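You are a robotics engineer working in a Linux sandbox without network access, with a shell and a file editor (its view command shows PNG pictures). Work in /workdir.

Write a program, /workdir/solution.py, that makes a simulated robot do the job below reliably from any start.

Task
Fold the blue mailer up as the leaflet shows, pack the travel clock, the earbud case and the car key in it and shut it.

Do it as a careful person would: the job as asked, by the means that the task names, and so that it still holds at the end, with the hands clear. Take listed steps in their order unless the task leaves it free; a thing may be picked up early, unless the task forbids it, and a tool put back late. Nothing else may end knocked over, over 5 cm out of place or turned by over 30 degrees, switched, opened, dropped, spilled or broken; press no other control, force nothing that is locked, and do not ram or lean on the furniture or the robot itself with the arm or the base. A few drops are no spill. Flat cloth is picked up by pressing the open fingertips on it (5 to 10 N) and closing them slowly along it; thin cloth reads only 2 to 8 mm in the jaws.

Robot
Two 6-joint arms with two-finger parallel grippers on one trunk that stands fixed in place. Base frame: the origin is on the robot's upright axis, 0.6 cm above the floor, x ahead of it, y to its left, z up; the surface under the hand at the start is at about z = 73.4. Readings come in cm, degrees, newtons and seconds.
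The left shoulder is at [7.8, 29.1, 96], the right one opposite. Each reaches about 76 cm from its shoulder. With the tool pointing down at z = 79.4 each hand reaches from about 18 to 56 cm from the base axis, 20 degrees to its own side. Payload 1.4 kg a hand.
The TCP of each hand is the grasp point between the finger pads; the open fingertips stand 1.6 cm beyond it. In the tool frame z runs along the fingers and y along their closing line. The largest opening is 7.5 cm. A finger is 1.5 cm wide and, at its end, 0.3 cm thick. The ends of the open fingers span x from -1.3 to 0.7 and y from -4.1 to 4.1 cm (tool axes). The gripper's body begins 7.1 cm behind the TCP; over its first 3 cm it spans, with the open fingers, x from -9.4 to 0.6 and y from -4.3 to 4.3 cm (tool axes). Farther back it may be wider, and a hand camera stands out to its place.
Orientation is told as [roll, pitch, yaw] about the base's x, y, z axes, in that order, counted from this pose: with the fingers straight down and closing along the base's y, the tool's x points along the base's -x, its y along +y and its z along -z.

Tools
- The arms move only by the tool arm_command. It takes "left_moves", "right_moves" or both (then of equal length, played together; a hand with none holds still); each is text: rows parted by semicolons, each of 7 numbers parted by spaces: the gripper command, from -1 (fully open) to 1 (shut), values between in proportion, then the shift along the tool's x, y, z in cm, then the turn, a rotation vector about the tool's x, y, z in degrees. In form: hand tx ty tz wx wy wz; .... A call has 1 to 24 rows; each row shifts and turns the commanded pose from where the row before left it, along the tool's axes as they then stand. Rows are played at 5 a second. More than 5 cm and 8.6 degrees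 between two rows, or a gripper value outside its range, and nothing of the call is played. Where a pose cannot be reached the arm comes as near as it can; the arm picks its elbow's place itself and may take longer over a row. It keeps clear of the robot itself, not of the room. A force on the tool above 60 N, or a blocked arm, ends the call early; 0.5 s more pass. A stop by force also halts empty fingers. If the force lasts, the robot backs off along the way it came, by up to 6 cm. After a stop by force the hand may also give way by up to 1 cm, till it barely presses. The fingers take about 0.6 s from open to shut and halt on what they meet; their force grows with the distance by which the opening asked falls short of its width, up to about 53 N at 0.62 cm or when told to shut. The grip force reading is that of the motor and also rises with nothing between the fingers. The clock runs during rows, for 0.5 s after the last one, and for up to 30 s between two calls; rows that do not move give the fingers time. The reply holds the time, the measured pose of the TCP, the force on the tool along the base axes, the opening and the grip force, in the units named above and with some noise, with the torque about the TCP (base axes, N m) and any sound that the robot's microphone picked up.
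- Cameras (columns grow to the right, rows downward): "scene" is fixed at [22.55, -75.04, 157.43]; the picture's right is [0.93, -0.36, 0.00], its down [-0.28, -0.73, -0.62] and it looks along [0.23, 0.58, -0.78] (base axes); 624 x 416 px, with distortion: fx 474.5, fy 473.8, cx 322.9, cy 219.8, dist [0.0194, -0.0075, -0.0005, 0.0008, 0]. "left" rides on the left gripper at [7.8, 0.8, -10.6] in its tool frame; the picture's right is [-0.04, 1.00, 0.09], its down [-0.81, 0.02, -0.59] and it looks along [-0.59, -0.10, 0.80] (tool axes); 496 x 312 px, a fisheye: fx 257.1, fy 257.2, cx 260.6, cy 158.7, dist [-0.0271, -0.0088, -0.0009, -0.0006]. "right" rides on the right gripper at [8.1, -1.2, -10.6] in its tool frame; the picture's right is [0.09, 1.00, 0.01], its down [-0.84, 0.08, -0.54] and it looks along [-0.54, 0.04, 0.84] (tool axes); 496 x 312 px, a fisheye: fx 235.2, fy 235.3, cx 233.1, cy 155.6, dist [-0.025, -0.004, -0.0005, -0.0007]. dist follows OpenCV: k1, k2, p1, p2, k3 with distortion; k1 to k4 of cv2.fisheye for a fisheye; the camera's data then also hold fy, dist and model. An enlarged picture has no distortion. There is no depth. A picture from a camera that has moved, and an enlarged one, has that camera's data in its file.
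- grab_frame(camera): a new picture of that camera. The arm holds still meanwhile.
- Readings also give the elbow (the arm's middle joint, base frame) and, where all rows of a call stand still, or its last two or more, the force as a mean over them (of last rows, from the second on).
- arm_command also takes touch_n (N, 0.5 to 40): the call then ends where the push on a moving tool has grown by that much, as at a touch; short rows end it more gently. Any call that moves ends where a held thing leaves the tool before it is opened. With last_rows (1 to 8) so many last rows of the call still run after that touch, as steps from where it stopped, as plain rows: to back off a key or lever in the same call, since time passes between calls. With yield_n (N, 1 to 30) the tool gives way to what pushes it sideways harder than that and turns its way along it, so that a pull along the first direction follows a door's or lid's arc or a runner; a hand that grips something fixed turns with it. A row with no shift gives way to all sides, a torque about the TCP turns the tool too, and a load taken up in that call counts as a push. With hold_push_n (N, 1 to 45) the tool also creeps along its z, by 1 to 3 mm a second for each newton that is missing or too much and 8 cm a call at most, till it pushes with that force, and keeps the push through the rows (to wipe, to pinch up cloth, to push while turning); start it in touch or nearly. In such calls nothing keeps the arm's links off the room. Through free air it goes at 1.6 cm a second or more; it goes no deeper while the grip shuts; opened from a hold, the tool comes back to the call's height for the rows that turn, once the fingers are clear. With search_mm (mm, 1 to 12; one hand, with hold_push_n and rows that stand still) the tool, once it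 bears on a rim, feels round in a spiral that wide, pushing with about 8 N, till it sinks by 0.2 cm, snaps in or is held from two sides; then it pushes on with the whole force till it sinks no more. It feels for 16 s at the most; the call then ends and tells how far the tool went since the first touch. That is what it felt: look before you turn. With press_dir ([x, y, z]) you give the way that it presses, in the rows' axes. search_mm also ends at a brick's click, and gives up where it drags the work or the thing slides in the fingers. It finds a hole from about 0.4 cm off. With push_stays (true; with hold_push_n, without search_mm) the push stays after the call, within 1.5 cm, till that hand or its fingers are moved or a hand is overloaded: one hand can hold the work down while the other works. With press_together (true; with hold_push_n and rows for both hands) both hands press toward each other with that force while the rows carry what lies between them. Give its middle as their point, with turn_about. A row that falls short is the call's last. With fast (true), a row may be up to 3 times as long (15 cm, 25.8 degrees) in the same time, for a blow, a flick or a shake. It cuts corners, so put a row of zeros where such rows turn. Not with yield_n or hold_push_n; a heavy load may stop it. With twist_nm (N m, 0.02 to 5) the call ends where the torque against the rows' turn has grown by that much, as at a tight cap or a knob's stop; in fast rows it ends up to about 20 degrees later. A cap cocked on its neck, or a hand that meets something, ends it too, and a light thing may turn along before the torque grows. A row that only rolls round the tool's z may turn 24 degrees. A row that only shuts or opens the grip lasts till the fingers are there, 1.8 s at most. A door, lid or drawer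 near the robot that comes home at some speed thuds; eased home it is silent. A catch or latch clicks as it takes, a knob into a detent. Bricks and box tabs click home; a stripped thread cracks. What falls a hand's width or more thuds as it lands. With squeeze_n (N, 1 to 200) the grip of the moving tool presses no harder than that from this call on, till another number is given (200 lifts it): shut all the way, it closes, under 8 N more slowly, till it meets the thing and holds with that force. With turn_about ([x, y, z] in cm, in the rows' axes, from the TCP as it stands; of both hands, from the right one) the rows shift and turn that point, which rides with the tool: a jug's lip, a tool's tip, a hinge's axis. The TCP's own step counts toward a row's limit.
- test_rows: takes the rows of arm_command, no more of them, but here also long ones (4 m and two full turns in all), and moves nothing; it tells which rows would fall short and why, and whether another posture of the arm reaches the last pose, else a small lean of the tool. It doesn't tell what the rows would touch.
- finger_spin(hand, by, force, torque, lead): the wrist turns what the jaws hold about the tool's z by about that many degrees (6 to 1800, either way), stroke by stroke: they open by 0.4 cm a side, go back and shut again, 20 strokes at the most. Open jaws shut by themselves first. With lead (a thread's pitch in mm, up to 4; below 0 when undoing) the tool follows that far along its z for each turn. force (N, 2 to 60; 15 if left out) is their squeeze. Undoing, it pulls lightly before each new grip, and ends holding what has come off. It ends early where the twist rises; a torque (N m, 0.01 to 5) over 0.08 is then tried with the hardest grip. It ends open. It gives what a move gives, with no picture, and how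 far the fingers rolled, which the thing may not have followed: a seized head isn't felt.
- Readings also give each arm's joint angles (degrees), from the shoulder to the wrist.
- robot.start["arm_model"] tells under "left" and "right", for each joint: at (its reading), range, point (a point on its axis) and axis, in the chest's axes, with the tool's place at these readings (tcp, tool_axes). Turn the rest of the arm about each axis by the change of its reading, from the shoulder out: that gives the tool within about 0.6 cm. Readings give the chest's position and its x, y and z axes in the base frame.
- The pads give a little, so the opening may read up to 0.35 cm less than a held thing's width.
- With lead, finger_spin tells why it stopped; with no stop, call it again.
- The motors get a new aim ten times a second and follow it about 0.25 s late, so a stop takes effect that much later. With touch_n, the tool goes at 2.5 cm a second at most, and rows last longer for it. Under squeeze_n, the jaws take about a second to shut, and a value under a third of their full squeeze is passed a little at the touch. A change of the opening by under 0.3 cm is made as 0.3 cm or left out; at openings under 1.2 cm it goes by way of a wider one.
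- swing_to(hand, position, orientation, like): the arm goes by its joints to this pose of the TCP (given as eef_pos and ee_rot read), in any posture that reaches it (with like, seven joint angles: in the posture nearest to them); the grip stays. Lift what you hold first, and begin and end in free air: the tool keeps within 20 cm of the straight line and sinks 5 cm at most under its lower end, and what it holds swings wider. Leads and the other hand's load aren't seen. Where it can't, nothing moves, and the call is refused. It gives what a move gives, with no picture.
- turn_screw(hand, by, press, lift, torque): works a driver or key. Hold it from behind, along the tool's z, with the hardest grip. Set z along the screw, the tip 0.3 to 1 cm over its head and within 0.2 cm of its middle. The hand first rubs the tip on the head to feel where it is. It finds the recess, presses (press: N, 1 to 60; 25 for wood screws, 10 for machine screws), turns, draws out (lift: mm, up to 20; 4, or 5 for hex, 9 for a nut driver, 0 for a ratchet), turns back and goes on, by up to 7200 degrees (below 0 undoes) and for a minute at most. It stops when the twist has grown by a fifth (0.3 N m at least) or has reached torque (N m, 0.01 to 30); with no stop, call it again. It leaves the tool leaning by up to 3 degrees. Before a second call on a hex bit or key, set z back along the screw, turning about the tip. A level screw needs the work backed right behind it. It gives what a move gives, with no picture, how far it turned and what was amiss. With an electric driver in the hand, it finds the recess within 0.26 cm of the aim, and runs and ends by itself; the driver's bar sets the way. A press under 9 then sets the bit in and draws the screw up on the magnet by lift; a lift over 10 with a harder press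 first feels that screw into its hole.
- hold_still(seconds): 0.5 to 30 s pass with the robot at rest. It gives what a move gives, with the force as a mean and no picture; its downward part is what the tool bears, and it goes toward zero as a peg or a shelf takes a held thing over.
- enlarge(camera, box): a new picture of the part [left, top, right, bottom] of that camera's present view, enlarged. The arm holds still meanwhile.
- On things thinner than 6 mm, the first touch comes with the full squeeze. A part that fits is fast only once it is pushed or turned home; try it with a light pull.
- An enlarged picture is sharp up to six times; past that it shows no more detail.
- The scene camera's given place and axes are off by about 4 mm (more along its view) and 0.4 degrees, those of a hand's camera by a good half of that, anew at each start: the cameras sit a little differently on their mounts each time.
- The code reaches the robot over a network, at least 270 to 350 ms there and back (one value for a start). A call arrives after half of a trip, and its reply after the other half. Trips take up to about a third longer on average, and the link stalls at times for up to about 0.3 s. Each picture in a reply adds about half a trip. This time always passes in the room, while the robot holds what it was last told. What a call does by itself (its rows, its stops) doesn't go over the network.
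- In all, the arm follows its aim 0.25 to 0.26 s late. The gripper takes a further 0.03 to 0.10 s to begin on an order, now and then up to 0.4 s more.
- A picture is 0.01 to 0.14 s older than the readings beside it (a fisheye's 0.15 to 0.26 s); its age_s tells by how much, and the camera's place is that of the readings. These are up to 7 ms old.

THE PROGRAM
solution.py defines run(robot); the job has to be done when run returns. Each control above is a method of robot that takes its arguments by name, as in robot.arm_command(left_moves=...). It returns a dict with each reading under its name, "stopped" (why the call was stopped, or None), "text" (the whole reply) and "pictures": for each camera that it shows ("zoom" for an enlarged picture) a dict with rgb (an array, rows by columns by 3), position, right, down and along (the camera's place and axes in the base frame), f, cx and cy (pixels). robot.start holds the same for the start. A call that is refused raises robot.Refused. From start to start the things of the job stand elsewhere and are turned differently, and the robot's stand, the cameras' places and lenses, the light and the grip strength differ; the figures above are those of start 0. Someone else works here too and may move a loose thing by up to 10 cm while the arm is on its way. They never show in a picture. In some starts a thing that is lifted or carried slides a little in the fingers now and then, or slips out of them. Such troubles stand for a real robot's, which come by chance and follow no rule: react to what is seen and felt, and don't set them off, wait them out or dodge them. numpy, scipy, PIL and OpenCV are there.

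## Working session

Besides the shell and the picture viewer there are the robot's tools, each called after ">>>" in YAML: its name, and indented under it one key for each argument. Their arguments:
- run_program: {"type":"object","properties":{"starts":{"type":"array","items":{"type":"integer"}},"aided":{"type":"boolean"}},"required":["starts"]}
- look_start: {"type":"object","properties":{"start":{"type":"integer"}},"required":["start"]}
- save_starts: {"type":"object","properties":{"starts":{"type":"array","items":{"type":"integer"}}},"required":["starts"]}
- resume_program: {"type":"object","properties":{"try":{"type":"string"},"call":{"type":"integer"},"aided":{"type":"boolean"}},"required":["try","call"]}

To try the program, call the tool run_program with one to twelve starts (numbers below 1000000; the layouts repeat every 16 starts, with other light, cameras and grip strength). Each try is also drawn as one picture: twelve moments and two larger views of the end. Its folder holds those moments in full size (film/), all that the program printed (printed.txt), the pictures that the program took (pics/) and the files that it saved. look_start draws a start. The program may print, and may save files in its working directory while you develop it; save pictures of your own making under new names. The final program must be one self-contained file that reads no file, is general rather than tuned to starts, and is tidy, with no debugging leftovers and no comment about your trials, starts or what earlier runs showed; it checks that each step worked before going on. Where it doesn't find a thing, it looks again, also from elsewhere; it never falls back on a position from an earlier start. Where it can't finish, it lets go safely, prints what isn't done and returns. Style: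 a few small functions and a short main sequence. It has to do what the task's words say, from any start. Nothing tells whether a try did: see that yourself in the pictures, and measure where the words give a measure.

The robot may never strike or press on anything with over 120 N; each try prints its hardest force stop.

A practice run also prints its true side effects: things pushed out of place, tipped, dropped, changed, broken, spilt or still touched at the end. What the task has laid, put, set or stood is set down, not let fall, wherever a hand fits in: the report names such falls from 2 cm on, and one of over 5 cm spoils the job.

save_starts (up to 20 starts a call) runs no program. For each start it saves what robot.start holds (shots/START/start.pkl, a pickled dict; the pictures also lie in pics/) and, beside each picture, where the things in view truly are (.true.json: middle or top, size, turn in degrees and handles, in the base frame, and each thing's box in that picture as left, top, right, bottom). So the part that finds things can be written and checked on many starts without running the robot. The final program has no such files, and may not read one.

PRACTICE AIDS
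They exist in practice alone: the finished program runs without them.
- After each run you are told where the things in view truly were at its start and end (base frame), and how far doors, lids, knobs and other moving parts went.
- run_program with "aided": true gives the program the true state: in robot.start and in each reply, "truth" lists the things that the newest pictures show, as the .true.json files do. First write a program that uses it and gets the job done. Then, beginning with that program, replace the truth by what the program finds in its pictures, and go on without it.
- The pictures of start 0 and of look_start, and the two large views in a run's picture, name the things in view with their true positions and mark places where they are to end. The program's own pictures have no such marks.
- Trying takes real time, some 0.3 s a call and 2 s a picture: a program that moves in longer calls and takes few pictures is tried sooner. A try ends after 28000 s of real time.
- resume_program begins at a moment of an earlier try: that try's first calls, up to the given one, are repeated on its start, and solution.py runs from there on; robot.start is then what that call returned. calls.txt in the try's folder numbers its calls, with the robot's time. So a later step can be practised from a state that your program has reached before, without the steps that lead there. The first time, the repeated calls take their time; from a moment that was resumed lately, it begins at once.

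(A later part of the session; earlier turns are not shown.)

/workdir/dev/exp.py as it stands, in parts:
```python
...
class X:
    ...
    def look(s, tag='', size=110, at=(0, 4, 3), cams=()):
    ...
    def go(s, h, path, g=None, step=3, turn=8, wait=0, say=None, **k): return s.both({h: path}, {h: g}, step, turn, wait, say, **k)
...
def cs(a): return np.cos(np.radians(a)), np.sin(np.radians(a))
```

```bash
cd /workdir && ls dev runs && cat dev/kin.py dev/th8.py dev/exp.py dev/e1.py
```

```text
dev:
base0.py
e1.py
exp.py
fitflat.py
kin.py
mock.py
model.py
mont.py
sim.py
th8.py
util.py

runs:
002_start3
003_start8
004_start8
005_start8
006_start8
007_start8
008_start8
009_start8
010_start8
011_start8
012_start8
import numpy as np, pickle, cv2
from scipy.spatial.transform import Rotation as Rot
from scipy.optimize import least_squares
HANDS = ('left', 'right')
DOWN = np.diag([-1., 1, -1])
MIR = np.diag([1., -1, 1, 1])
LO = np.array([-148, -88, 22, -88, 2, -118.]); HI = np.array([173, 118, 175, 88, 178, 118.])
def mk(p, R=np.eye(3)):
    T = np.eye(4); T[:3, :3] = R; T[:3, 3] = p; return T
def rv(w): return cv2.Rodrigues(np.radians(np.asarray(w, float)))[0]
def vr(R): return Rot.from_matrix(R).as_rotvec(degrees=True)
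def rot(ax, d): return Rot.from_euler(ax, d, degrees=True).as_matrix()
def about(p, w):
    R = rv(w); return mk(p - R @ np.asarray(p, float), R)
def inv(T): return np.linalg.inv(T)
def unit(v): return np.asarray(v, float) / np.linalg.norm(v)
def app(T, p): return np.asarray(p, float) @ T[:3, :3].T + T[:3, 3]
def read_pose(r, h): return mk(r[h + '_eef_pos'], rot('xyz', r[h + '_ee_rot']) @ DOWN)
def ik(h, T):
    if h == 'right': T = MIR @ T @ MIR
    x, z = T[:3, 0], T[:3, 2]
    w = T[:3, 3] - 16.63 * z - 4.39 * x - [6, 30, 96]
    a = np.arctan2(w[1], w[0]); out = np.array([np.cos(a), np.sin(a), 0]); side = np.array([-out[1], out[0], 0])
    pitch = np.arctan2(z @ out, z[2]) % (2 * np.pi)
    ax5 = -out * np.cos(pitch) + [0, 0, np.sin(pitch)]
    r, up = w @ out - 2 - 7.4 * np.sin(pitch), w[2] - 7.4 * np.cos(pitch)
    c = (r * r + up * up - 26.4 ** 2 - 25.22 ** 2) / (2 * 26.4 * 25.22)
    bend = np.arccos(np.clip(c, -1, 1)) - max(c - 1, 0)
    q2 = np.arctan2(r, up) - np.arctan2(25.22 * np.sin(bend), 26.4 + 25.22 * np.cos(bend)); q3 = bend + np.arctan2(6, 24.5)
    return np.degrees([-a, q2, q3, pitch - q2 - q3, np.arccos(np.clip(-z @ side, -1, 1)), np.arctan2(-ax5 @ T[:3, 1], -ax5 @ x)])
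def margin(h, T):
    q = ik(h, T); return min((q - LO).min(), (HI - q).min())
REST = np.array([0, 0, 90, 90, 90, 0.])
AXES = np.array([[0, 0, -1], [0, 1, 0], [0, 1, 0], [0, 1, 0], [1, 0, 0], [0, 0, 1.]])
PIV = np.array([[6, 30, 96], [8, 30, 96], [8, 30, 122.4], [32.5, 30, 128.4], [32.5, 30, 121], [32.5, 30, 121]])
MASS = [(0, (6, 30, 96)), (1.4, (8, 30, 109)), (1., (20, 30, 127)), (.45, (35, 30, 122)), (.4, (32.5, 30, 118)), (.6, (32, 30, 113))]
def fk(h, q):
    T = np.eye(4); ax = []; pv = []; cm = []
    for a, p, d, (m, c) in zip(AXES, PIV, q - REST, MASS):
        T = T @ about(p, a * d); ax.append(T[:3, :3] @ a); pv.append(app(T, p)); cm.append(m * np.r_[app(T, c), 1])
    cm = np.cumsum(np.array(cm)[::-1], 0)[::-1]; lever = cm[:, :3] - cm[:, 3:] * pv; ax = np.array(ax)
    load = .0981 * (lever[:, 0] * ax[:, 1] - lever[:, 1] * ax[:, 0])
    T = T @ mk([28.11, 30, 104.37], DOWN)
    return (MIR @ T @ MIR if h == 'right' else T), load
def true_pose(h, T, th):
    q = ik(h, T); F, load = fk(h, q)
    return mk(th[12:15]) @ about([30, 0, 80], th[15:18]) @ fk(h, q + th[:6] + th[6:12] * load)[0] @ inv(F) @ T
def interp(A, B, s): return mk(A[:3, 3] + s * (B[:3, 3] - A[:3, 3]), A[:3, :3] @ rv(s * vr(A[:3, :3].T @ B[:3, :3])))
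def diff(A, B): return np.r_[B[:3, 3] - A[:3, 3], vr(B[:3, :3] @ A[:3, :3].T)]
TH={'left': [-0.647, 1.701, -1.911, 5.244, -0.149, 0.443, -0.0, 0.031, -0.001, 0.537, 0.412, 0.126, 1.315, -0.039, 0.278, -0.459, -1.577, -0.519, -0.181, 0.233, 0.208, -0.223, -0.029, -0.022], 'right': [-0.52, 0.116, 0.594, -2.825, -2.673, -0.147, -0.0, 0.095, -0.063, 0.259, 0.645, 0.315, -0.649, -0.223, 0.673, 0.312, -1.601, -0.366, -0.049, -0.13, -0.147, 0.005, -0.204, 0.008]}
np.set_printoptions(suppress=True, linewidth=200, precision=2)
PIVOTS={'back wall':(0,5.9),'front wall':(0,-5.9),'left outer wall':(-9.83,0),'right outer wall':(9.83,0)}
SHORT={'front wall':'F','back wall':'B','lid':'lid','tuck flap':'flap'}
for n in('left','right'): SHORT.update({n+' front ear':n[0]+'fe',n+' back ear':n[0]+'be',n+' outer wall':n[0]+'o',n+' wall top':n[0]+'t',n+' inner wall':n[0]+'i',n+' lid wing':n[0]+'w'})
LOG = []
class X:
    def __init__(s, robot):
        s.robot = robot; s.r = robot.start; s.cmd = {h: read_pose(s.r, h) for h in HANDS}; s.g = {h: 1 - 2 * min(s.r[h + '_finger_gap'], 7.5) / 7.5 for h in HANDS}; s.th = {h: np.array(TH[h]) for h in HANDS}
        s.g = {h: float(np.clip(v,-1,1)) for h, v in s.g.items()}
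        s.cam = robot.grab_frame(camera='scene')['pictures']['scene']; s.M = None; s.z = None; s.n = 0
    def look(s, tag='', size=110, at=(0, 4, 3), cams=()):
        T = {}
        if s.M is None: rs = [s.robot.grab_frame(camera='scene')]
        else:
            c = s.cam; d = app(s.M, at) - c['position']; x = c['cx'] + c['f'] * (d @ c['right']) / (d @ c['along']); y = c['cy'] + c['f'] * (d @ c['down']) / (d @ c['along'])
            rs = [s.robot.enlarge(camera='scene', box=[x - size, y - size / 1.5, x + size, y + size / 1.5])]
        rs += [s.robot.grab_frame(camera=c) for c in cams]
        for r in rs:
            for t in r['truth']: T[t['name']] = t
        if 'blue mailer' in T:
            m = T['blue mailer']; A = [(0, 0)]; B = [m['centre'][:2]]; yaw = m['yaw']
            for n, p in PIVOTS.items():
                if 'blue mailer ' + n in T: A.append(p); B.append(T['blue mailer ' + n]['pivot'][:2])
            A = np.array(A) @ [1, 1j]; B = np.array(B) @ [1, 1j]
            r = np.sum((B - B.mean()) * np.conj(A - A.mean())) + 40 * np.exp(1j * np.radians(yaw)); r /= abs(r); c = B.mean() - r * A.mean()
            if s.z is None: s.z = (m['centre'][2] + sum(m['foot_top_z'])) / 3
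            s.M = mk([c.real, c.imag, s.z], rot('z', np.degrees(np.angle(r))))
            print('LOOK', tag, s.M[:2, 3], m['centre'][2], '%.1f' % np.degrees(np.angle(r)), 'tilt', m['tilt'], end=' ')
        else: print('LOOK', tag, end=' ')
        s.T = T; s.ang = {SHORT[n[12:]]: t['now'] for n, t in T.items() if 'now' in t}
        print(' '.join('%s=%.0f' % kv for kv in sorted(s.ang.items()) if abs(kv[1]) > .6))
    def tool(s, p, z, x, tip=(0, 0, 0)):
        """box-frame pose whose tool point `tip` is at p"""
        z = unit(z); y = unit(np.cross(z, x)); return mk(p, np.c_[np.cross(y, z), y, z]) @ mk(-np.asarray(tip, float))
    def tocmd(s, h, W):
        C = W
        for _ in range(3): C = C @ inv(true_pose(h, C, s.th[h])) @ W
        return C
    def now(s, h): return inv(s.M) @ true_pose(h, read_pose(s.r, h), s.th[h])
    def rows(s, h, path, g, step, turn):
        A = s.cmd[h]; out = []
        for B in path:
            if isinstance(B, tuple): B, g = B
            B = s.tocmd(h, s.M @ B); e = diff(A, B); n = max(1, int(np.ceil(max(np.linalg.norm(e[:3]) / step, np.linalg.norm(e[3:]) / turn))))
            out += [(interp(A, B, (k + 1) / n), g) for k in range(n)]; A = B
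        m = min(margin(h, T) for T, _ in out)
        if m < 0: raise Exception('unreachable %s %s' % (h, min(((margin(h, T), list(ik(h, T).round())) for T, _ in out))))
        return out
    def go(s, h, path, g=None, step=3, turn=8, wait=0, say=None, **k): return s.both({h: path}, {h: g}, step, turn, wait, say, **k)
    def both(s, paths, gs={}, step=3, turn=8, wait=0, say=None, **k):
        R = {h: s.rows(h, p if isinstance(p, list) else [p], s.g[h] if gs.get(h) is None else gs[h], step, turn) for h, p in paths.items()}
        n = max(map(len, R.values())) + wait
        for h in R: R[h] += [R[h][-1]] * (n - len(R[h]))
        for i in range(0, n, 24):
            a = {}
            for h in R:
                t = []
                for T, g in R[h][i:i + 24]:
                    D = inv(s.cmd[h]) @ T; t.append(' '.join('%.4f' % v for v in [g, *D[:3, 3], *vr(D[:3, :3])])); s.cmd[h] = T; s.g[h] = g
                a[h + '_moves'] = '; '.join(t)
            s.r = r = s.robot.arm_command(**a, **k)
            LOG.append(({k: v for k, v in r.items() if k != 'text'}, dict(s.cmd))); pickle.dump(LOG, open('log.pkl', 'wb'))
            extra = [l for l in r['text'].split('\n') if not l.startswith(('clock', 'left_', 'right_', 'chest', 'left joints', 'right joints'))]
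            if extra or r['stopped']: print('   !!', r['stopped'], extra)
            if 'out of reach' in r['text']: raise Exception('short')
            if r['stopped']:
                for h in R: s.cmd[h] = read_pose(r, h)
                break
        if say:
            for h in R: print('  ', say, h[0], 'tip', app(s.now(h), [-.3, 0, 1.6]), 'lag', diff(s.cmd[h], read_pose(r, h)), 'F', r[h + '_ft_force'], 'gap', r[h + '_finger_gap'])
        return r
    def swing(s, h, P):
        C = s.tocmd(h, s.M @ P); s.r = s.robot.swing_to(hand=h, position=C[:3, 3].tolist(), orientation=Rot.from_matrix(C[:3, :3] @ DOWN).as_euler('xyz', degrees=True).tolist(), like=np.insert(ik(h, C), 2, 0).tolist()); s.cmd[h] = C
TIP = (-.3, 0, 1.6)
def cs(a): return np.cos(np.radians(a)), np.sin(np.radians(a))
def run(robot):
    x = X(robot); x.look('start'); t = x.tool
    lev = lambda z, a, gap=7.5: (t([-3, -5.3, z], [0, -cs(a)[1], -cs(a)[0]], [-1, 0, 0], (-.3, gap / 2, 1.6)), 1 - gap / 3.75)
    x.go('left', [lev(12, -2.3), lev(1, -2.3)], wait=2)
    x.go('left', [lev(-.6, -2.3)], wait=2, say='down'); x.look('down', 50, (-3, -9, 0), ['left'])
    x.go('left', [lev(-.6, -2.3, 7), lev(-.6, -2.3, 6.5)], wait=4, say='close'); x.look('close', 50, (-3, -9, 0), ['left'])
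    for a in (5, 12, 20, 28):
        x.go('left', [lev(-.8, a, 6.5)], turn=2, say='a%d' % a); x.look(a, 50, (-3, -9, 0), ['left'])
    x.go('left', [lev(-.8, 28), lev(1, 28), lev(6, 10)]); x.look('rel', 50, (-3, -9, 0), ['left'])
    x.go('left', t([-20, 0, 12], [0, 0, -1], [0, -1, 0]))
    hook = lambda u, z, k=.1: t([u, 0, z], [-k, 0, -1], [0, -1, 0], (-.3, -1.5, 1.6))
    x.go('right', [hook(23.6, 10), hook(23.6, 1), hook(23.6, -.3)], g=.2, wait=2)
    hold = lambda z: t([7, 0, z], [.9, 0, -1], [0, -1, 0], TIP)
    x.go('left', [hold(15), hold(2)], g=1, wait=2)
    x.go('left', [hold(0), mk([1, 0, 0]) @ hold(-1.5)], wait=2)
    x.go('right', [hook(23, 0), hook(21.6, 0)], wait=2, say='in')
    for a in (5, 10, 20, 30, 45):
        c, s = cs(a); x.go('right', hook(9.8 + 13.1 * c - 1.5, 13.1 * s, .1 + a / 100), step=.3, say='a%d' % a); x.look(a, 70, (15, 0, 3), ['right'] * (a in (10, 45)))
    x.go('right', [hook(26, 10)]); x.look('released', 70, (15, 0, 3), ['right'])
```

```bash
cd /workdir && cat dev/model.py dev/sim.py dev/mock.py dev/mont.py dev/util.py dev/fitflat.py
```

```text
"""my own MuJoCo model of the cell (metres); geometry measured from pictures"""
import numpy as np, mujoco
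from kin import *
def f(v): return ' '.join('%.6g'%x for x in np.ravel(v))
def m(v): return f(np.array(v,float)/100)
# panels: name,parent,pivot(u,v),axis,polygon
def panels():
    P=[('base',None,(0,0),None,[(-9.83,-5.9),(9.83,-5.9),(9.83,5.9),(-9.83,5.9)]),
    ('F','base',(0,-5.9),(-1,0,0),[(-9.61,-12.19),(9.61,-12.19),(9.61,-5.9),(-9.61,-5.9)]),
    ('B','base',(0,5.9),(1,0,0),[(-9.61,5.9),(9.61,5.9),(9.61,12.21),(-9.61,12.21)]),
    ('lid','B',(0,12.21),(1,0,0),[(-8.79,12.21),(8.79,12.21),(8.79,23.67),(-8.79,23.67)]),
    ('flap','lid',(0,23.67),(1,0,0),[(-8.26,23.67),(8.26,23.67),(8.26,27.3),(7.97,28.35),(7.1,29.18),(6.05,29.43),(-6.05,29.43),(-7.1,29.18),(-7.97,28.35),(-8.26,27.3)])]
    ear=np.array([(9.48,6.24),(14.6,6.24),(15.03,6.66),(15.03,10.44),(12.5,11.84),(9.48,12.0)])
    for s,n in((-1,'l'),(1,'r')):
        S=np.array([s,1]);a=(0,-s,0)
        P+=[(n+'fe','F',(9.48*s,-9.1),a,ear*[s,-1]),(n+'be','B',(9.48*s,9.1),a,ear*S),
        (n+'o','base',(9.83*s,0),a,S*[(9.83,-6.06),(16.12,-6.06),(16.12,6.06),(9.83,6.06)]),
        (n+'t',n+'o',(16.12*s,0),a,S*[(16.12,-5.66),(16.82,-5.66),(16.82,5.66),(16.12,5.66)]),
        (n+'i',n+'t',(16.82*s,0),a,S*[(16.82,-5.63),(22.93,-5.32),(22.93,5.32),(16.82,5.63)]),
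        (n+'w','lid',(8.69*s,17.8),a,S*[(8.69,12.54),(9.6,12.67),(10.6,13.08),(11.7,13.95),(13,15.45),(14.14,17.38),(14.14,21.15),(8.69,23.03)])]
    return P
PAN=panels()
FING=[[(x,y,z) for z,x0,x1,t in sec for x in(x0,x1) for y in(0,t)] for sec in(
 ((1.6,-.85,.35,.25),(0,-2.3,.4,.6),(-2,-4.2,.45,1.1)),((-2,-4.2,.45,1.1),(-3.8,-6.2,.5,2.)),((-3.8,-6.2,.5,2.),(-5.1,-9.4,.55,2.7),(-6.6,-9.4,.55,2.7)))]
TCP0=np.array([28.11,30,104.37])
def arm(h,meshes,mu=1.2):
    s=1 if h=='left' else -1;Y=np.array([1,s,1.]);n=h[0];x=''
    tl=lambda p:(TCP0+np.array(p)*[-1,1,-1])*Y
    cyl=lambda nm,a,b,r,t='cylinder':f'<geom name="{n}_{nm}" class="{n}" type="{t}" fromto="{m(np.array(a)*Y)} {m(np.array(b)*Y)}" size="{r/100}"/>'
    box=lambda nm,c,sz,e='':f'<geom name="{n}_{nm}" class="{n}" type="box" pos="{m(c)}" size="{m(sz)}" {e}/>'
    G=['',cyl('upper',(8,30,96),(8,30,122.4),3.3,'capsule'),cyl('fore',(12,30,128.4),(32.5,30,128.4),3.2,'capsule')+cyl('elbow',(8,25.5,122.4),(8,34.5,122.4),3.8),
       cyl('j4',(32.5,26.7,128.4),(32.5,33.3,128.4),3.1)+cyl('j5',(36,30,121),(42.3,30,121),3.1),cyl('j6',(32.5,30,124),(32.5,30,118.5),2.9),
       cyl('motor',(32.5,30,118.5),(32.5,30,112.8),2.85)+box('plate',tl((-4.4,0,-7.6)),(5,4.3,1))+box('knob',tl((-8.5,0,-9.6)),(1.1,1.6,1.1))
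       +box('boom',tl((3,.5,-12)),(4.5,.4,.4))+box('cam',tl((8.4,1,-11.7)),(1.1,1.1,1.1),'euler="0 -36 0"')]
    for j in range(6):
        a=AXES[j]*([1,1,1] if s>0 else [-1,1,-1]);mm,c=MASS[j]
        x+=f'<body name="{n}{j}" gravcomp="1"><inertial pos="{m(np.array(c)*Y)}" mass="{max(mm,.1)}" diaginertia="0.001 0.001 0.001"/><joint name="{n}{j}" pos="{m(PIV[j]*Y)}" axis="{f(a)}" armature="{.03 if j<3 else .005}" damping="{5 if j<3 else 1.5}" frictionloss="{.3 if j<3 else .1}"/>'+G[j]
    x+=f'<site name="{h}" pos="{m(TCP0*Y)}" xyaxes="-1 0 0 0 1 0"/>'
    for k in(1,-1):
        x+=f'<body name="{n}f{k}" gravcomp="1"><inertial pos="{m(tl((-2,0,-3)))}" mass=".05" diaginertia="1e-4 1e-4 1e-4"/><joint name="{n}f{k}" type="slide" axis="0 {k} 0" range="0 .0375" armature=".5" damping="60"/>'
        for i,V in enumerate(FING):
            meshes.append(f'<mesh name="{n}f{k}{i}" vertex="{m(TCP0*Y+np.array(V)*[-1,k,-1])}"/>');x+=f'<geom name="{n}_fing{"+" if k>0 else "-"}{i}" class="{n}" type="mesh" mesh="{n}f{k}{i}" friction="{mu} .005 .0001"/>'
        x+='</body>'
    return x+'</body>'*6
def build(zt=74.,mu=1.2,mucard=.45,mutable=.5,dens=180,dt=.001):
    meshes=[]
    def body(nm):
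        _,par,pv,ax,poly=[p for p in PAN if p[0]==nm][0];poly=np.array(poly,float)
        meshes.append(f'<mesh name="p{nm}" vertex="{m([(u,v,z) for u,v in poly for z in(-.148,.148)])}"/>')
        x=f'<body name="{nm}">'+(f'<joint name="{nm}" pos="{m([*pv,0])}" axis="{f(ax)}" armature="2e-6" damping="1e-3" stiffness=".05" range="-90 170"/>' if par else '<freejoint name="box"/>')
        x+=f'<geom name="{nm}" class="card" type="mesh" mesh="p{nm}"/>'
        return x+''.join(body(p[0]) for p in PAN if p[1]==nm)+'</body>'
    w=arm('left',meshes,mu)+arm('right',meshes,mu)+body('base')
    return mujoco.MjModel.from_xml_string(f'''<mujoco><option timestep="{dt}" integrator="implicitfast" cone="elliptic" impratio="10"><flag multiccd="enable"/></option>
<default><geom solref=".004 1" solimp=".95 .99 .001"/><default class="l"><geom contype="2" conaffinity="1" friction=".5" rgba=".35 .3 .3 1"/></default><default class="r"><geom contype="4" conaffinity="1" friction=".5" rgba=".3 .35 .3 1"/></default>
<default class="card"><geom density="{dens}" friction="{mucard}" rgba=".25 .45 .8 1"/></default></default><asset>{"".join(meshes)}</asset>
<worldbody><geom name="table" type="box" pos="{m([55,0,zt-2])}" size="{m([35,70,2])}" friction="{mutable}" rgba=".75 .6 .45 1"/><geom name="chest" type="box" pos="{m([3,0,82])}" size="{m([13.5,41,3])}" contype="0" conaffinity="0" rgba=".2 .2 .2 1"/>{w}</worldbody>
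<equality><joint joint1="lf1" joint2="lf-1" solref=".004 1"/><joint joint1="rf1" joint2="rf-1" solref=".004 1"/></equality></mujoco>''')
def setarm(mo,d,h,T,gap=0):
    for j,q in enumerate(ik(h,T)-REST): d.joint(h[0]+str(j)).qpos=np.radians(q)
    for k in('f1','f-1'): d.joint(h[0]+k).qpos=gap/200
def geoms(mo,pre): return [i for i in range(mo.ngeom) if mo.geom(i).name.startswith(pre)]
from scipy.optimize import nnls
def verts(mo,i):
    t=mo.geom_type[i];s=mo.geom_size[i]
    if t==7: k=mo.geom_dataid[i];return mo.mesh_vert[mo.mesh_vertadr[k]:][:mo.mesh_vertnum[k]]
    if t==6: return np.array([(a,b,c) for a in(-1,1) for b in(-1,1) for c in(-1,1)])*s
    return np.array([(s[0]*np.cos(a),s[0]*np.sin(a),z*s[1]) for a in np.arange(16)*np.pi/8 for z in(-1,1)])
_V={}
def wverts(mo,d,i):
    if i not in _V: _V[i]=verts(mo,i)
    return 100*(_V[i]@d.geom_xmat[i].reshape(3,3).T+d.geom_xpos[i])
def cdist(A,B):
    c=A.mean(0);Mx=np.zeros((5,len(A)+len(B)));Mx[:3,:len(A)]=(A-c).T;Mx[:3,len(A):]=-(B-c).T;Mx[3,:len(A)]=1e3;Mx[4,len(A):]=1e3
    return nnls(Mx,np.array([0,0,0,1e3,1e3]),maxiter=1000)[1]
def mindist(mo,d,A,B,mx=.08):
    best=(mx*100,'','');A=np.array(A);B=np.array(B)
    D=100*(np.linalg.norm(d.geom_xpos[A][:,None]-d.geom_xpos[B],axis=2)-mo.geom_rbound[A][:,None]-mo.geom_rbound[B])
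    for i,j in zip(*np.nonzero(D<best[0])):
        v=cdist(wverts(mo,d,A[i]),wverts(mo,d,B[j]))
        if v<best[0]: best=(v,mo.geom(A[i]).name,mo.geom(B[j]).name)
    return best
"""offline stand-in for the robot, on my own model"""
import sys; sys.path.insert(0,'/workdir/dev')
from model import *
from util import *
from scipy.spatial import ConvexHull
LONG={'F':'front wall','B':'back wall','lid':'lid','flap':'tuck flap'}
for n in('left','right'): LONG.update({n[0]+'fe':n+' front ear',n[0]+'be':n+' back ear',n[0]+'o':n+' outer wall',n[0]+'t':n+' wall top',n[0]+'i':n+' inner wall',n[0]+'w':n+' lid wing'})
def hulls(mo):
    H={}
    for i in range(mo.ngeom):
        t=mo.geom_type[i];s=mo.geom_size[i]
        if t==7: k=mo.geom_dataid[i];V=mo.mesh_vert[mo.mesh_vertadr[k]:][:mo.mesh_vertnum[k]]
        elif t==6: V=np.array([(a,b,c) for a in(-1,1) for b in(-1,1) for c in(-1,1)])*s
        else: V=np.array([(s[0]*np.cos(a),s[0]*np.sin(a),z*s[1]) for a in np.arange(12)*np.pi/6 for z in(-1,1)])
        h=ConvexHull(V);H[i]=(V,h.simplices,h.equations[:,:3])
    return H
def render(mo,d,H,at,az,el,span,W=420,Hh=320,skip=()):
    a,e=np.radians([az,el]);fw=-np.array([np.cos(a)*np.cos(e),np.sin(a)*np.cos(e),np.sin(e)]);rt=np.array([-np.sin(a),np.cos(a),0]);R=np.array([rt,np.cross(fw,rt),fw])
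    im=np.full((Hh,W,3),230.);Z=np.full((Hh,W),1e9);ID=np.full((Hh,W),-1);k=W/span
    for i,(V,S,N) in H.items():
        if mo.geom(i).name[2:] in skip or mo.geom(i).name in skip: continue
        G=d.geom_xmat[i].reshape(3,3);P=((V@G.T+d.geom_xpos[i])*100-at)@R.T*k+[W/2,Hh/2,0];NN=N@G.T@R.T
        for s,n in zip(S,NN):
            if n[2]>-1e-3: continue
            p=P[s];x0,y0=np.maximum(p[:,:2].min(0).astype(int),0);x1,y1=np.minimum(p[:,:2].max(0).astype(int)+2,[W,Hh])
            if x0>=x1 or y0>=y1: continue
            mk_=np.zeros((y1-y0,x1-x0),np.uint8);cv2.fillConvexPoly(mk_,((p[:,:2]-[x0,y0])*16).astype(np.int32),1,8,4)
            yy,xx=np.mgrid[y0:y1,x0:x1];z=np.clip(p[0,2]-(n[0]*(xx-p[0,0])+n[1]*(yy-p[0,1]))/n[2],p[:,2].min(),p[:,2].max());o=(mk_>0)&(z<Z[y0:y1,x0:x1])
            Z[y0:y1,x0:x1][o]=z[o];ID[y0:y1,x0:x1][o]=i;im[y0:y1,x0:x1][o]=mo.geom_rgba[i,:3]*255*(.75+.5*(n@[-.4,-.6,-.7]))
    im[(ID!=np.roll(ID,1,0))|(ID!=np.roll(ID,1,1))]*=.4
    return np.clip(im,0,255).astype(np.uint8)
class Kin:
    class Refused(Exception): pass
    def __init__(s,i):
        s.start=start(i); s.T={h:read_pose(s.start,h) for h in HANDS}; s.truth=list(truth(i).values()); s.n=0; s.g={h:-1 for h in HANDS}
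        s.mo=build(); s.d=mujoco.MjData(s.mo); s.L=geoms(s.mo,'l_'); s.R=geoms(s.mo,'r_'); s.seen=set()
    def rep(s):
        r=dict(s.start); r['truth']=s.truth; s.n+=1
        for h in HANDS: r[h+'_eef_pos']=s.T[h][:3,3]; r[h+'_ee_rot']=Rot.from_matrix(s.T[h][:3,:3]@DOWN).as_euler('xyz',degrees=True)
        return r
    def check(s):
        for h in HANDS: setarm(s.mo,s.d,h,s.T[h],3.75*(1-s.g[h]))
        mujoco.mj_kinematics(s.mo,s.d)
        for v in (mindist(s.mo,s.d,s.L,s.R,.012),mindist(s.mo,s.d,s.L[1:]+s.R[1:],[s.mo.geom('chest').id],.012)):
            if v[1] and v[1:] not in s.seen: s.seen.add(v[1:]); print('call',s.n,'close %.1f %s %s'%v,file=sys.stderr)
    def arm_command(s,**k):
        R={h:[np.array(r.split(),float) for r in k[h+'_moves'].split(';')] for h in HANDS if h+'_moves' in k}
        for i in range(max(map(len,R.values()))):
            for h in R: v=R[h][i]; s.T[h]=s.T[h]@mk(v[1:4],rv(v[4:])); s.g[h]=v[0]
            s.check()
        return s.rep()
    def swing_to(s,hand,position,orientation,like=None): s.T[hand]=mk(position,rot('xyz',orientation)@DOWN); s.check(); return s.rep()
    def __getattr__(s,n): return lambda **k: s.rep()
import sys,runpy,io,contextlib; sys.path.insert(0,'/workdir/dev')
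from sim import *
import os; os.chdir('/tmp')
m=Kin(int(sys.argv[1]))
try:
    with contextlib.redirect_stdout(io.StringIO()): runpy.run_path('/workdir/solution.py')['run'](m)
    print('dry ok',m.n)
except Exception as e:
    import traceback; print([ (f.lineno,f.line[:90]) for f in traceback.extract_tb(e.__traceback__) if 'solution' in f.filename][:3],repr(e).replace('np.float64',''))
import sys,glob,numpy as np,cv2
from PIL import Image
run=sorted(glob.glob('/workdir/runs/%s*'%sys.argv[1]))[-1] if sys.argv[1]!='last' else sorted(glob.glob('/workdir/runs/*'))[-1]
fs=sorted(glob.glob(run+'/pics/*%s.png'%sys.argv[2]));n=len(fs);fs=eval('fs[%s]'%sys.argv[3]) if ',' not in sys.argv[3] else [fs[int(i)] for i in sys.argv[3].split(',') if i]
cols=int(sys.argv[4]) if len(sys.argv)>4 else 3;w=int(sys.argv[5]) if len(sys.argv)>5 else 480;hh=w*2//3
ims=[]
for f in fs:
    im=np.array(Image.open(f).convert('RGB').resize((w,hh),Image.LANCZOS));im=(255*(im/255.)**.7).astype(np.uint8);cv2.putText(im,f.split('/')[-1][:-4],(3,14),0,.5,(255,255,0));ims.append(im)
while len(ims)%cols: ims.append(ims[0]*0)
Image.fromarray(np.vstack([np.hstack(ims[i:i+cols]) for i in range(0,len(ims),cols)])).save('/workdir/pics/a.png');print(run,n)
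import json,pickle,glob,numpy as np,cv2
from PIL import Image
from scipy.spatial.transform import Rotation as Rot
def loadpic(path):
    d=json.load(open(path[:-4]+'.json')); d={k:(np.array(v) if isinstance(v,list) else v) for k,v in d.items()}
    d['rgb']=np.array(Image.open(path).convert('RGB')); return d
def proj(p,X):
    X=np.asarray(X,float); R=np.array([p['right'],p['down'],p['along']])
    c=(X-p['position'])@R.T
    if p.get('model')=='fisheye':
        r=np.hypot(c[...,0],c[...,1]); th=np.arctan2(r,c[...,2]); k=p['dist']
        td=th*(1+k[0]*th**2+k[1]*th**4+k[2]*th**6+k[3]*th**8); s=td/np.maximum(r,1e-9); x=c[...,0]*s;y=c[...,1]*s
    else:
        x=c[...,0]/c[...,2];y=c[...,1]/c[...,2]
        if 'dist' in p:
            k1,k2,p1,p2,k3=p['dist'];r2=x*x+y*y;g=1+k1*r2+k2*r2**2+k3*r2**3
            x,y=x*g+2*p1*x*y+p2*(r2+2*x*x),y*g+p1*(r2+2*y*y)+2*p2*x*y
    return np.stack([p['f']*x+p['cx'],p.get('fy',p['f'])*y+p['cy']],-1)
def truth(i):
    T={}
    for c in ['scene','left','right']:
        for t in json.load(open(f'/workdir/shots/{i}/pics/000_{c}.true.json'))['things']: T[t['name']]=t
    return T
def start(i): return pickle.load(open(f'/workdir/shots/{i}/start.pkl','rb'))
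def rect(p,c,yaw,z,ur,vr,s):
    u,v=np.meshgrid(np.arange(ur[0],ur[1],1/s),np.arange(vr[1],vr[0],-1/s)); a=np.radians(yaw)
    X=np.stack([c[0]+u*np.cos(a)-v*np.sin(a),c[1]+u*np.sin(a)+v*np.cos(a),u*0+z],-1)
    q=proj(p,X).astype(np.float32)
    return cv2.remap(p['rgb'],q[...,0],q[...,1],cv2.INTER_CUBIC)
HALF=[(0,-11.14),(0.55,-11.28),(0.92,-11.66),(1.05,-12.19),(9.61,-12.19),(9.63,-11.98),(12.5,-11.84),(15.03,-10.44),(15.03,-6.66),(14.6,-6.24),(14.6,-6.06),(16.25,-6.06),(16.25,-5.66),(22.96,-5.32),
(22.96,5.32),(16.25,5.66),(16.25,6.06),(14.6,6.06),(14.6,6.24),(15.03,6.66),(15.03,10.44),(12.5,11.84),(9.6,12.02),(9.6,12.67),(10.6,13.08),(11.7,13.95),(13,15.45),(14.14,17.38),(14.14,21.15),(8.8,23.03),(8.79,23.79),(8.26,23.79),(8.26,27.3),(7.97,28.35),(7.1,29.18),(6.05,29.43),(0,29.43)]
OUT=np.array(HALF+[(-u,v) for u,v in HALF[-2:0:-1]])
def boxpose(T):
    """precise pose from the pivots"""
    P={'back wall':(0,5.9),'front wall':(0,-5.9),'lid':(0,12.21),'tuck flap':(0,23.67)}
    for s,n in((-1,'left'),(1,'right')):
        P.update({n+' back ear':(9.48*s,9.12),n+' front ear':(9.48*s,-9.1),n+' inner wall':(16.82*s,0),n+' wall top':(16.12*s,0),n+' outer wall':(9.83*s,0),n+' lid wing':(8.69*s,17.8)})
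    A=[(0,0)];B=[T['blue mailer']['centre'][:2]]
    for n,p in P.items():
        if 'blue mailer '+n in T: A.append(p);B.append(T['blue mailer '+n]['pivot'][:2])
    A=np.array(A)@[1,1j];B=np.array(B)@[1,1j]
    r=np.sum((B-B.mean())*np.conj(A-A.mean()));r/=abs(r);c=B.mean()-r*A.mean()
    M=np.eye(4);M[:3,:3]=Rot.from_euler('z',np.angle(r)).as_matrix();z=T['blue mailer']
    M[:3,3]=[c.real,c.imag,(z['centre'][2]+sum(z['foot_top_z']))/3]; return M
from util import *
from scipy.optimize import least_squares
from scipy.ndimage import map_coordinates
pts=[];nrm=[]
for a,b in zip(OUT,np.roll(OUT,-1,0)):
    L=np.linalg.norm(b-a)
    if L<.8: continue
    for t in (np.arange(int(L/.3))+.5)/int(L/.3): pts.append(a+t*(b-a)); nrm.append([(b-a)[1]/L,-(b-a)[0]/L])
pts=np.c_[pts,np.full(len(pts),.15)];nrm=np.c_[nrm,np.zeros(len(pts))]
def moved(p,x,about):
    R=Rot.from_rotvec(x[:3]).as_matrix();q=dict(p)
    for k in('right','down','along'):q[k]=R@p[k]
    q['position']=about+R@(p['position']-about)+x[3:];return q
def fit(p,M,about,x=None,ws=(30,25,20,12,8,5,3,3)):
    X=pts@M[:3,:3].T+M[:3,3];N=nrm@M[:3,:3].T
    f=cv2.GaussianBlur(p['rgb'].astype(np.float32),(0,0),.7);b=(f[...,2]-f[...,0])/(f[...,2]+f[...,0]+20);b2=(f[...,2]-f[...,0])
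    x=np.zeros(6) if x is None else x
    for w in ws:
        q=moved(p,x,about);a=proj(q,X);t=proj(q,X+.1*np.cross([0,0,1],N))-a;n=np.c_[t[:,1],-t[:,0]];n/=np.linalg.norm(n,axis=1)[:,None]
        n*=np.sign(np.sum(n*(proj(q,X+.1*N)-a),1))[:,None]
        s=np.arange(-w-2,w+2.1,.25);g=a[:,None]+s[None,:,None]*n[:,None]
        v=map_coordinates(b,[g[...,1],g[...,0]],order=1,cval=0)
        d=v[:,6:-10]-v[:,10:-6];d=np.where((v[:,:-16]>.12)&(v[:,16:]<-.08),d,0);k=d.argmax(1);ok=d.max(1)>.05
        tg=a+s[8:-8][k][:,None]*n
        r=least_squares(lambda x:np.r_[np.sum((proj(moved(p,x,about),X[ok])-tg[ok])*n[ok],1),x[3:]*.3,x[:3]*3],x,loss='soft_l1',f_scale=w/6);x=r.x
    return x,ok.sum(),np.sqrt(np.mean(r.fun**2)),(X[ok],tg[ok],n[ok]),np.sqrt(np.diag(np.linalg.inv(r.jac.T@r.jac)))
```

View /workdir/start0/pics/000_scene.png

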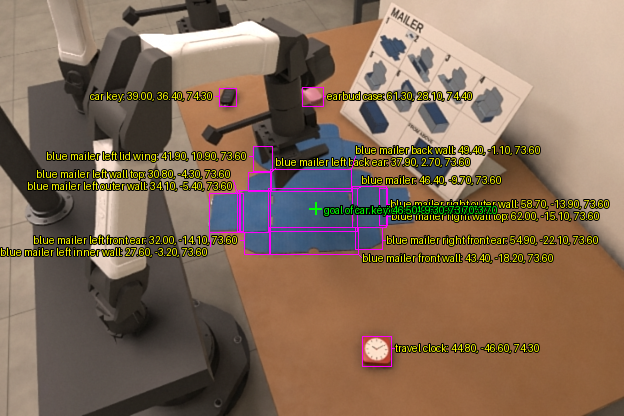

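```bash
cd /workdir && cat > dev/e2.py <<'E'
def run(robot):
    x = X(robot); x.look('start'); t = x.tool
    def lev(z, a, gap=7.5, u=8.7): return (t([u, -8.8, z], [cs(a)[1], 0, -cs(a)[0]], [0, -1, 0], (-.3, gap / 2, 1.6)), min(1, 1 - gap / 3.75))
    L = lambda tag: x.look(tag, 50, (10, -8, 2))
    x.go('right', t([30, 0, 20], [0, 0, -1], [0, -1, 0]))
    x.go('left', [lev(12, -2.3), lev(1, -2.3)], wait=2)
    x.go('left', [lev(-.6, -2.3)], wait=2, say='down'); L('down')
    x.go('left', [lev(-.6, -2.3, g) for g in (7, 6.5, 5.95)], wait=4, say='close'); L('close')
    for a in (20, 40, 58):
        x.go('left', [lev(-.8, a, 5.95)], turn=3, say='a%d' % a); L(a)
    x.go('left', [lev(-.8, 58), lev(-.8, 58), lev(1, 58), lev(6, 10)]); L('rel')
    x.go('left', [lev(1, 0, u=9.1), lev(-.5, 2, u=9.1)], wait=2); L('dn')
    x.go('left', [lev(-.5, 2, g, 9.1) for g in np.linspace(7.1, .3, 18)], wait=3, say='pinch'); L('pinch')
    x.go('left', [lev(-.5, 2, g, 9.1) for g in (1, 2, 3, 4, 5)], wait=3); L('rel')
    for a in (15, 30, 50):
        x.go('left', [lev(-.5, 2, g, 9.1) for g in np.linspace(4.5, .3, 8)], wait=3)
        x.go('left', [lev(-.6, a, .3, 9.1)], turn=3, wait=2, say='over'); L('over%d' % a)
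        x.go('left', [lev(-.5, a, g, 9.1) for g in (1, 2, 3, 4, 5)] , wait=3); L('rel')
    robot.hold_still(seconds=30); L('30s')
    x.go('left', [lev(12, 30, 5)])
E
cat dev/kin.py dev/th8.py dev/exp.py dev/e2.py > solution.py && python3 dev/mock.py 8
```

```text
dry ok 40call 4 close 0.5 l_cam chest
```

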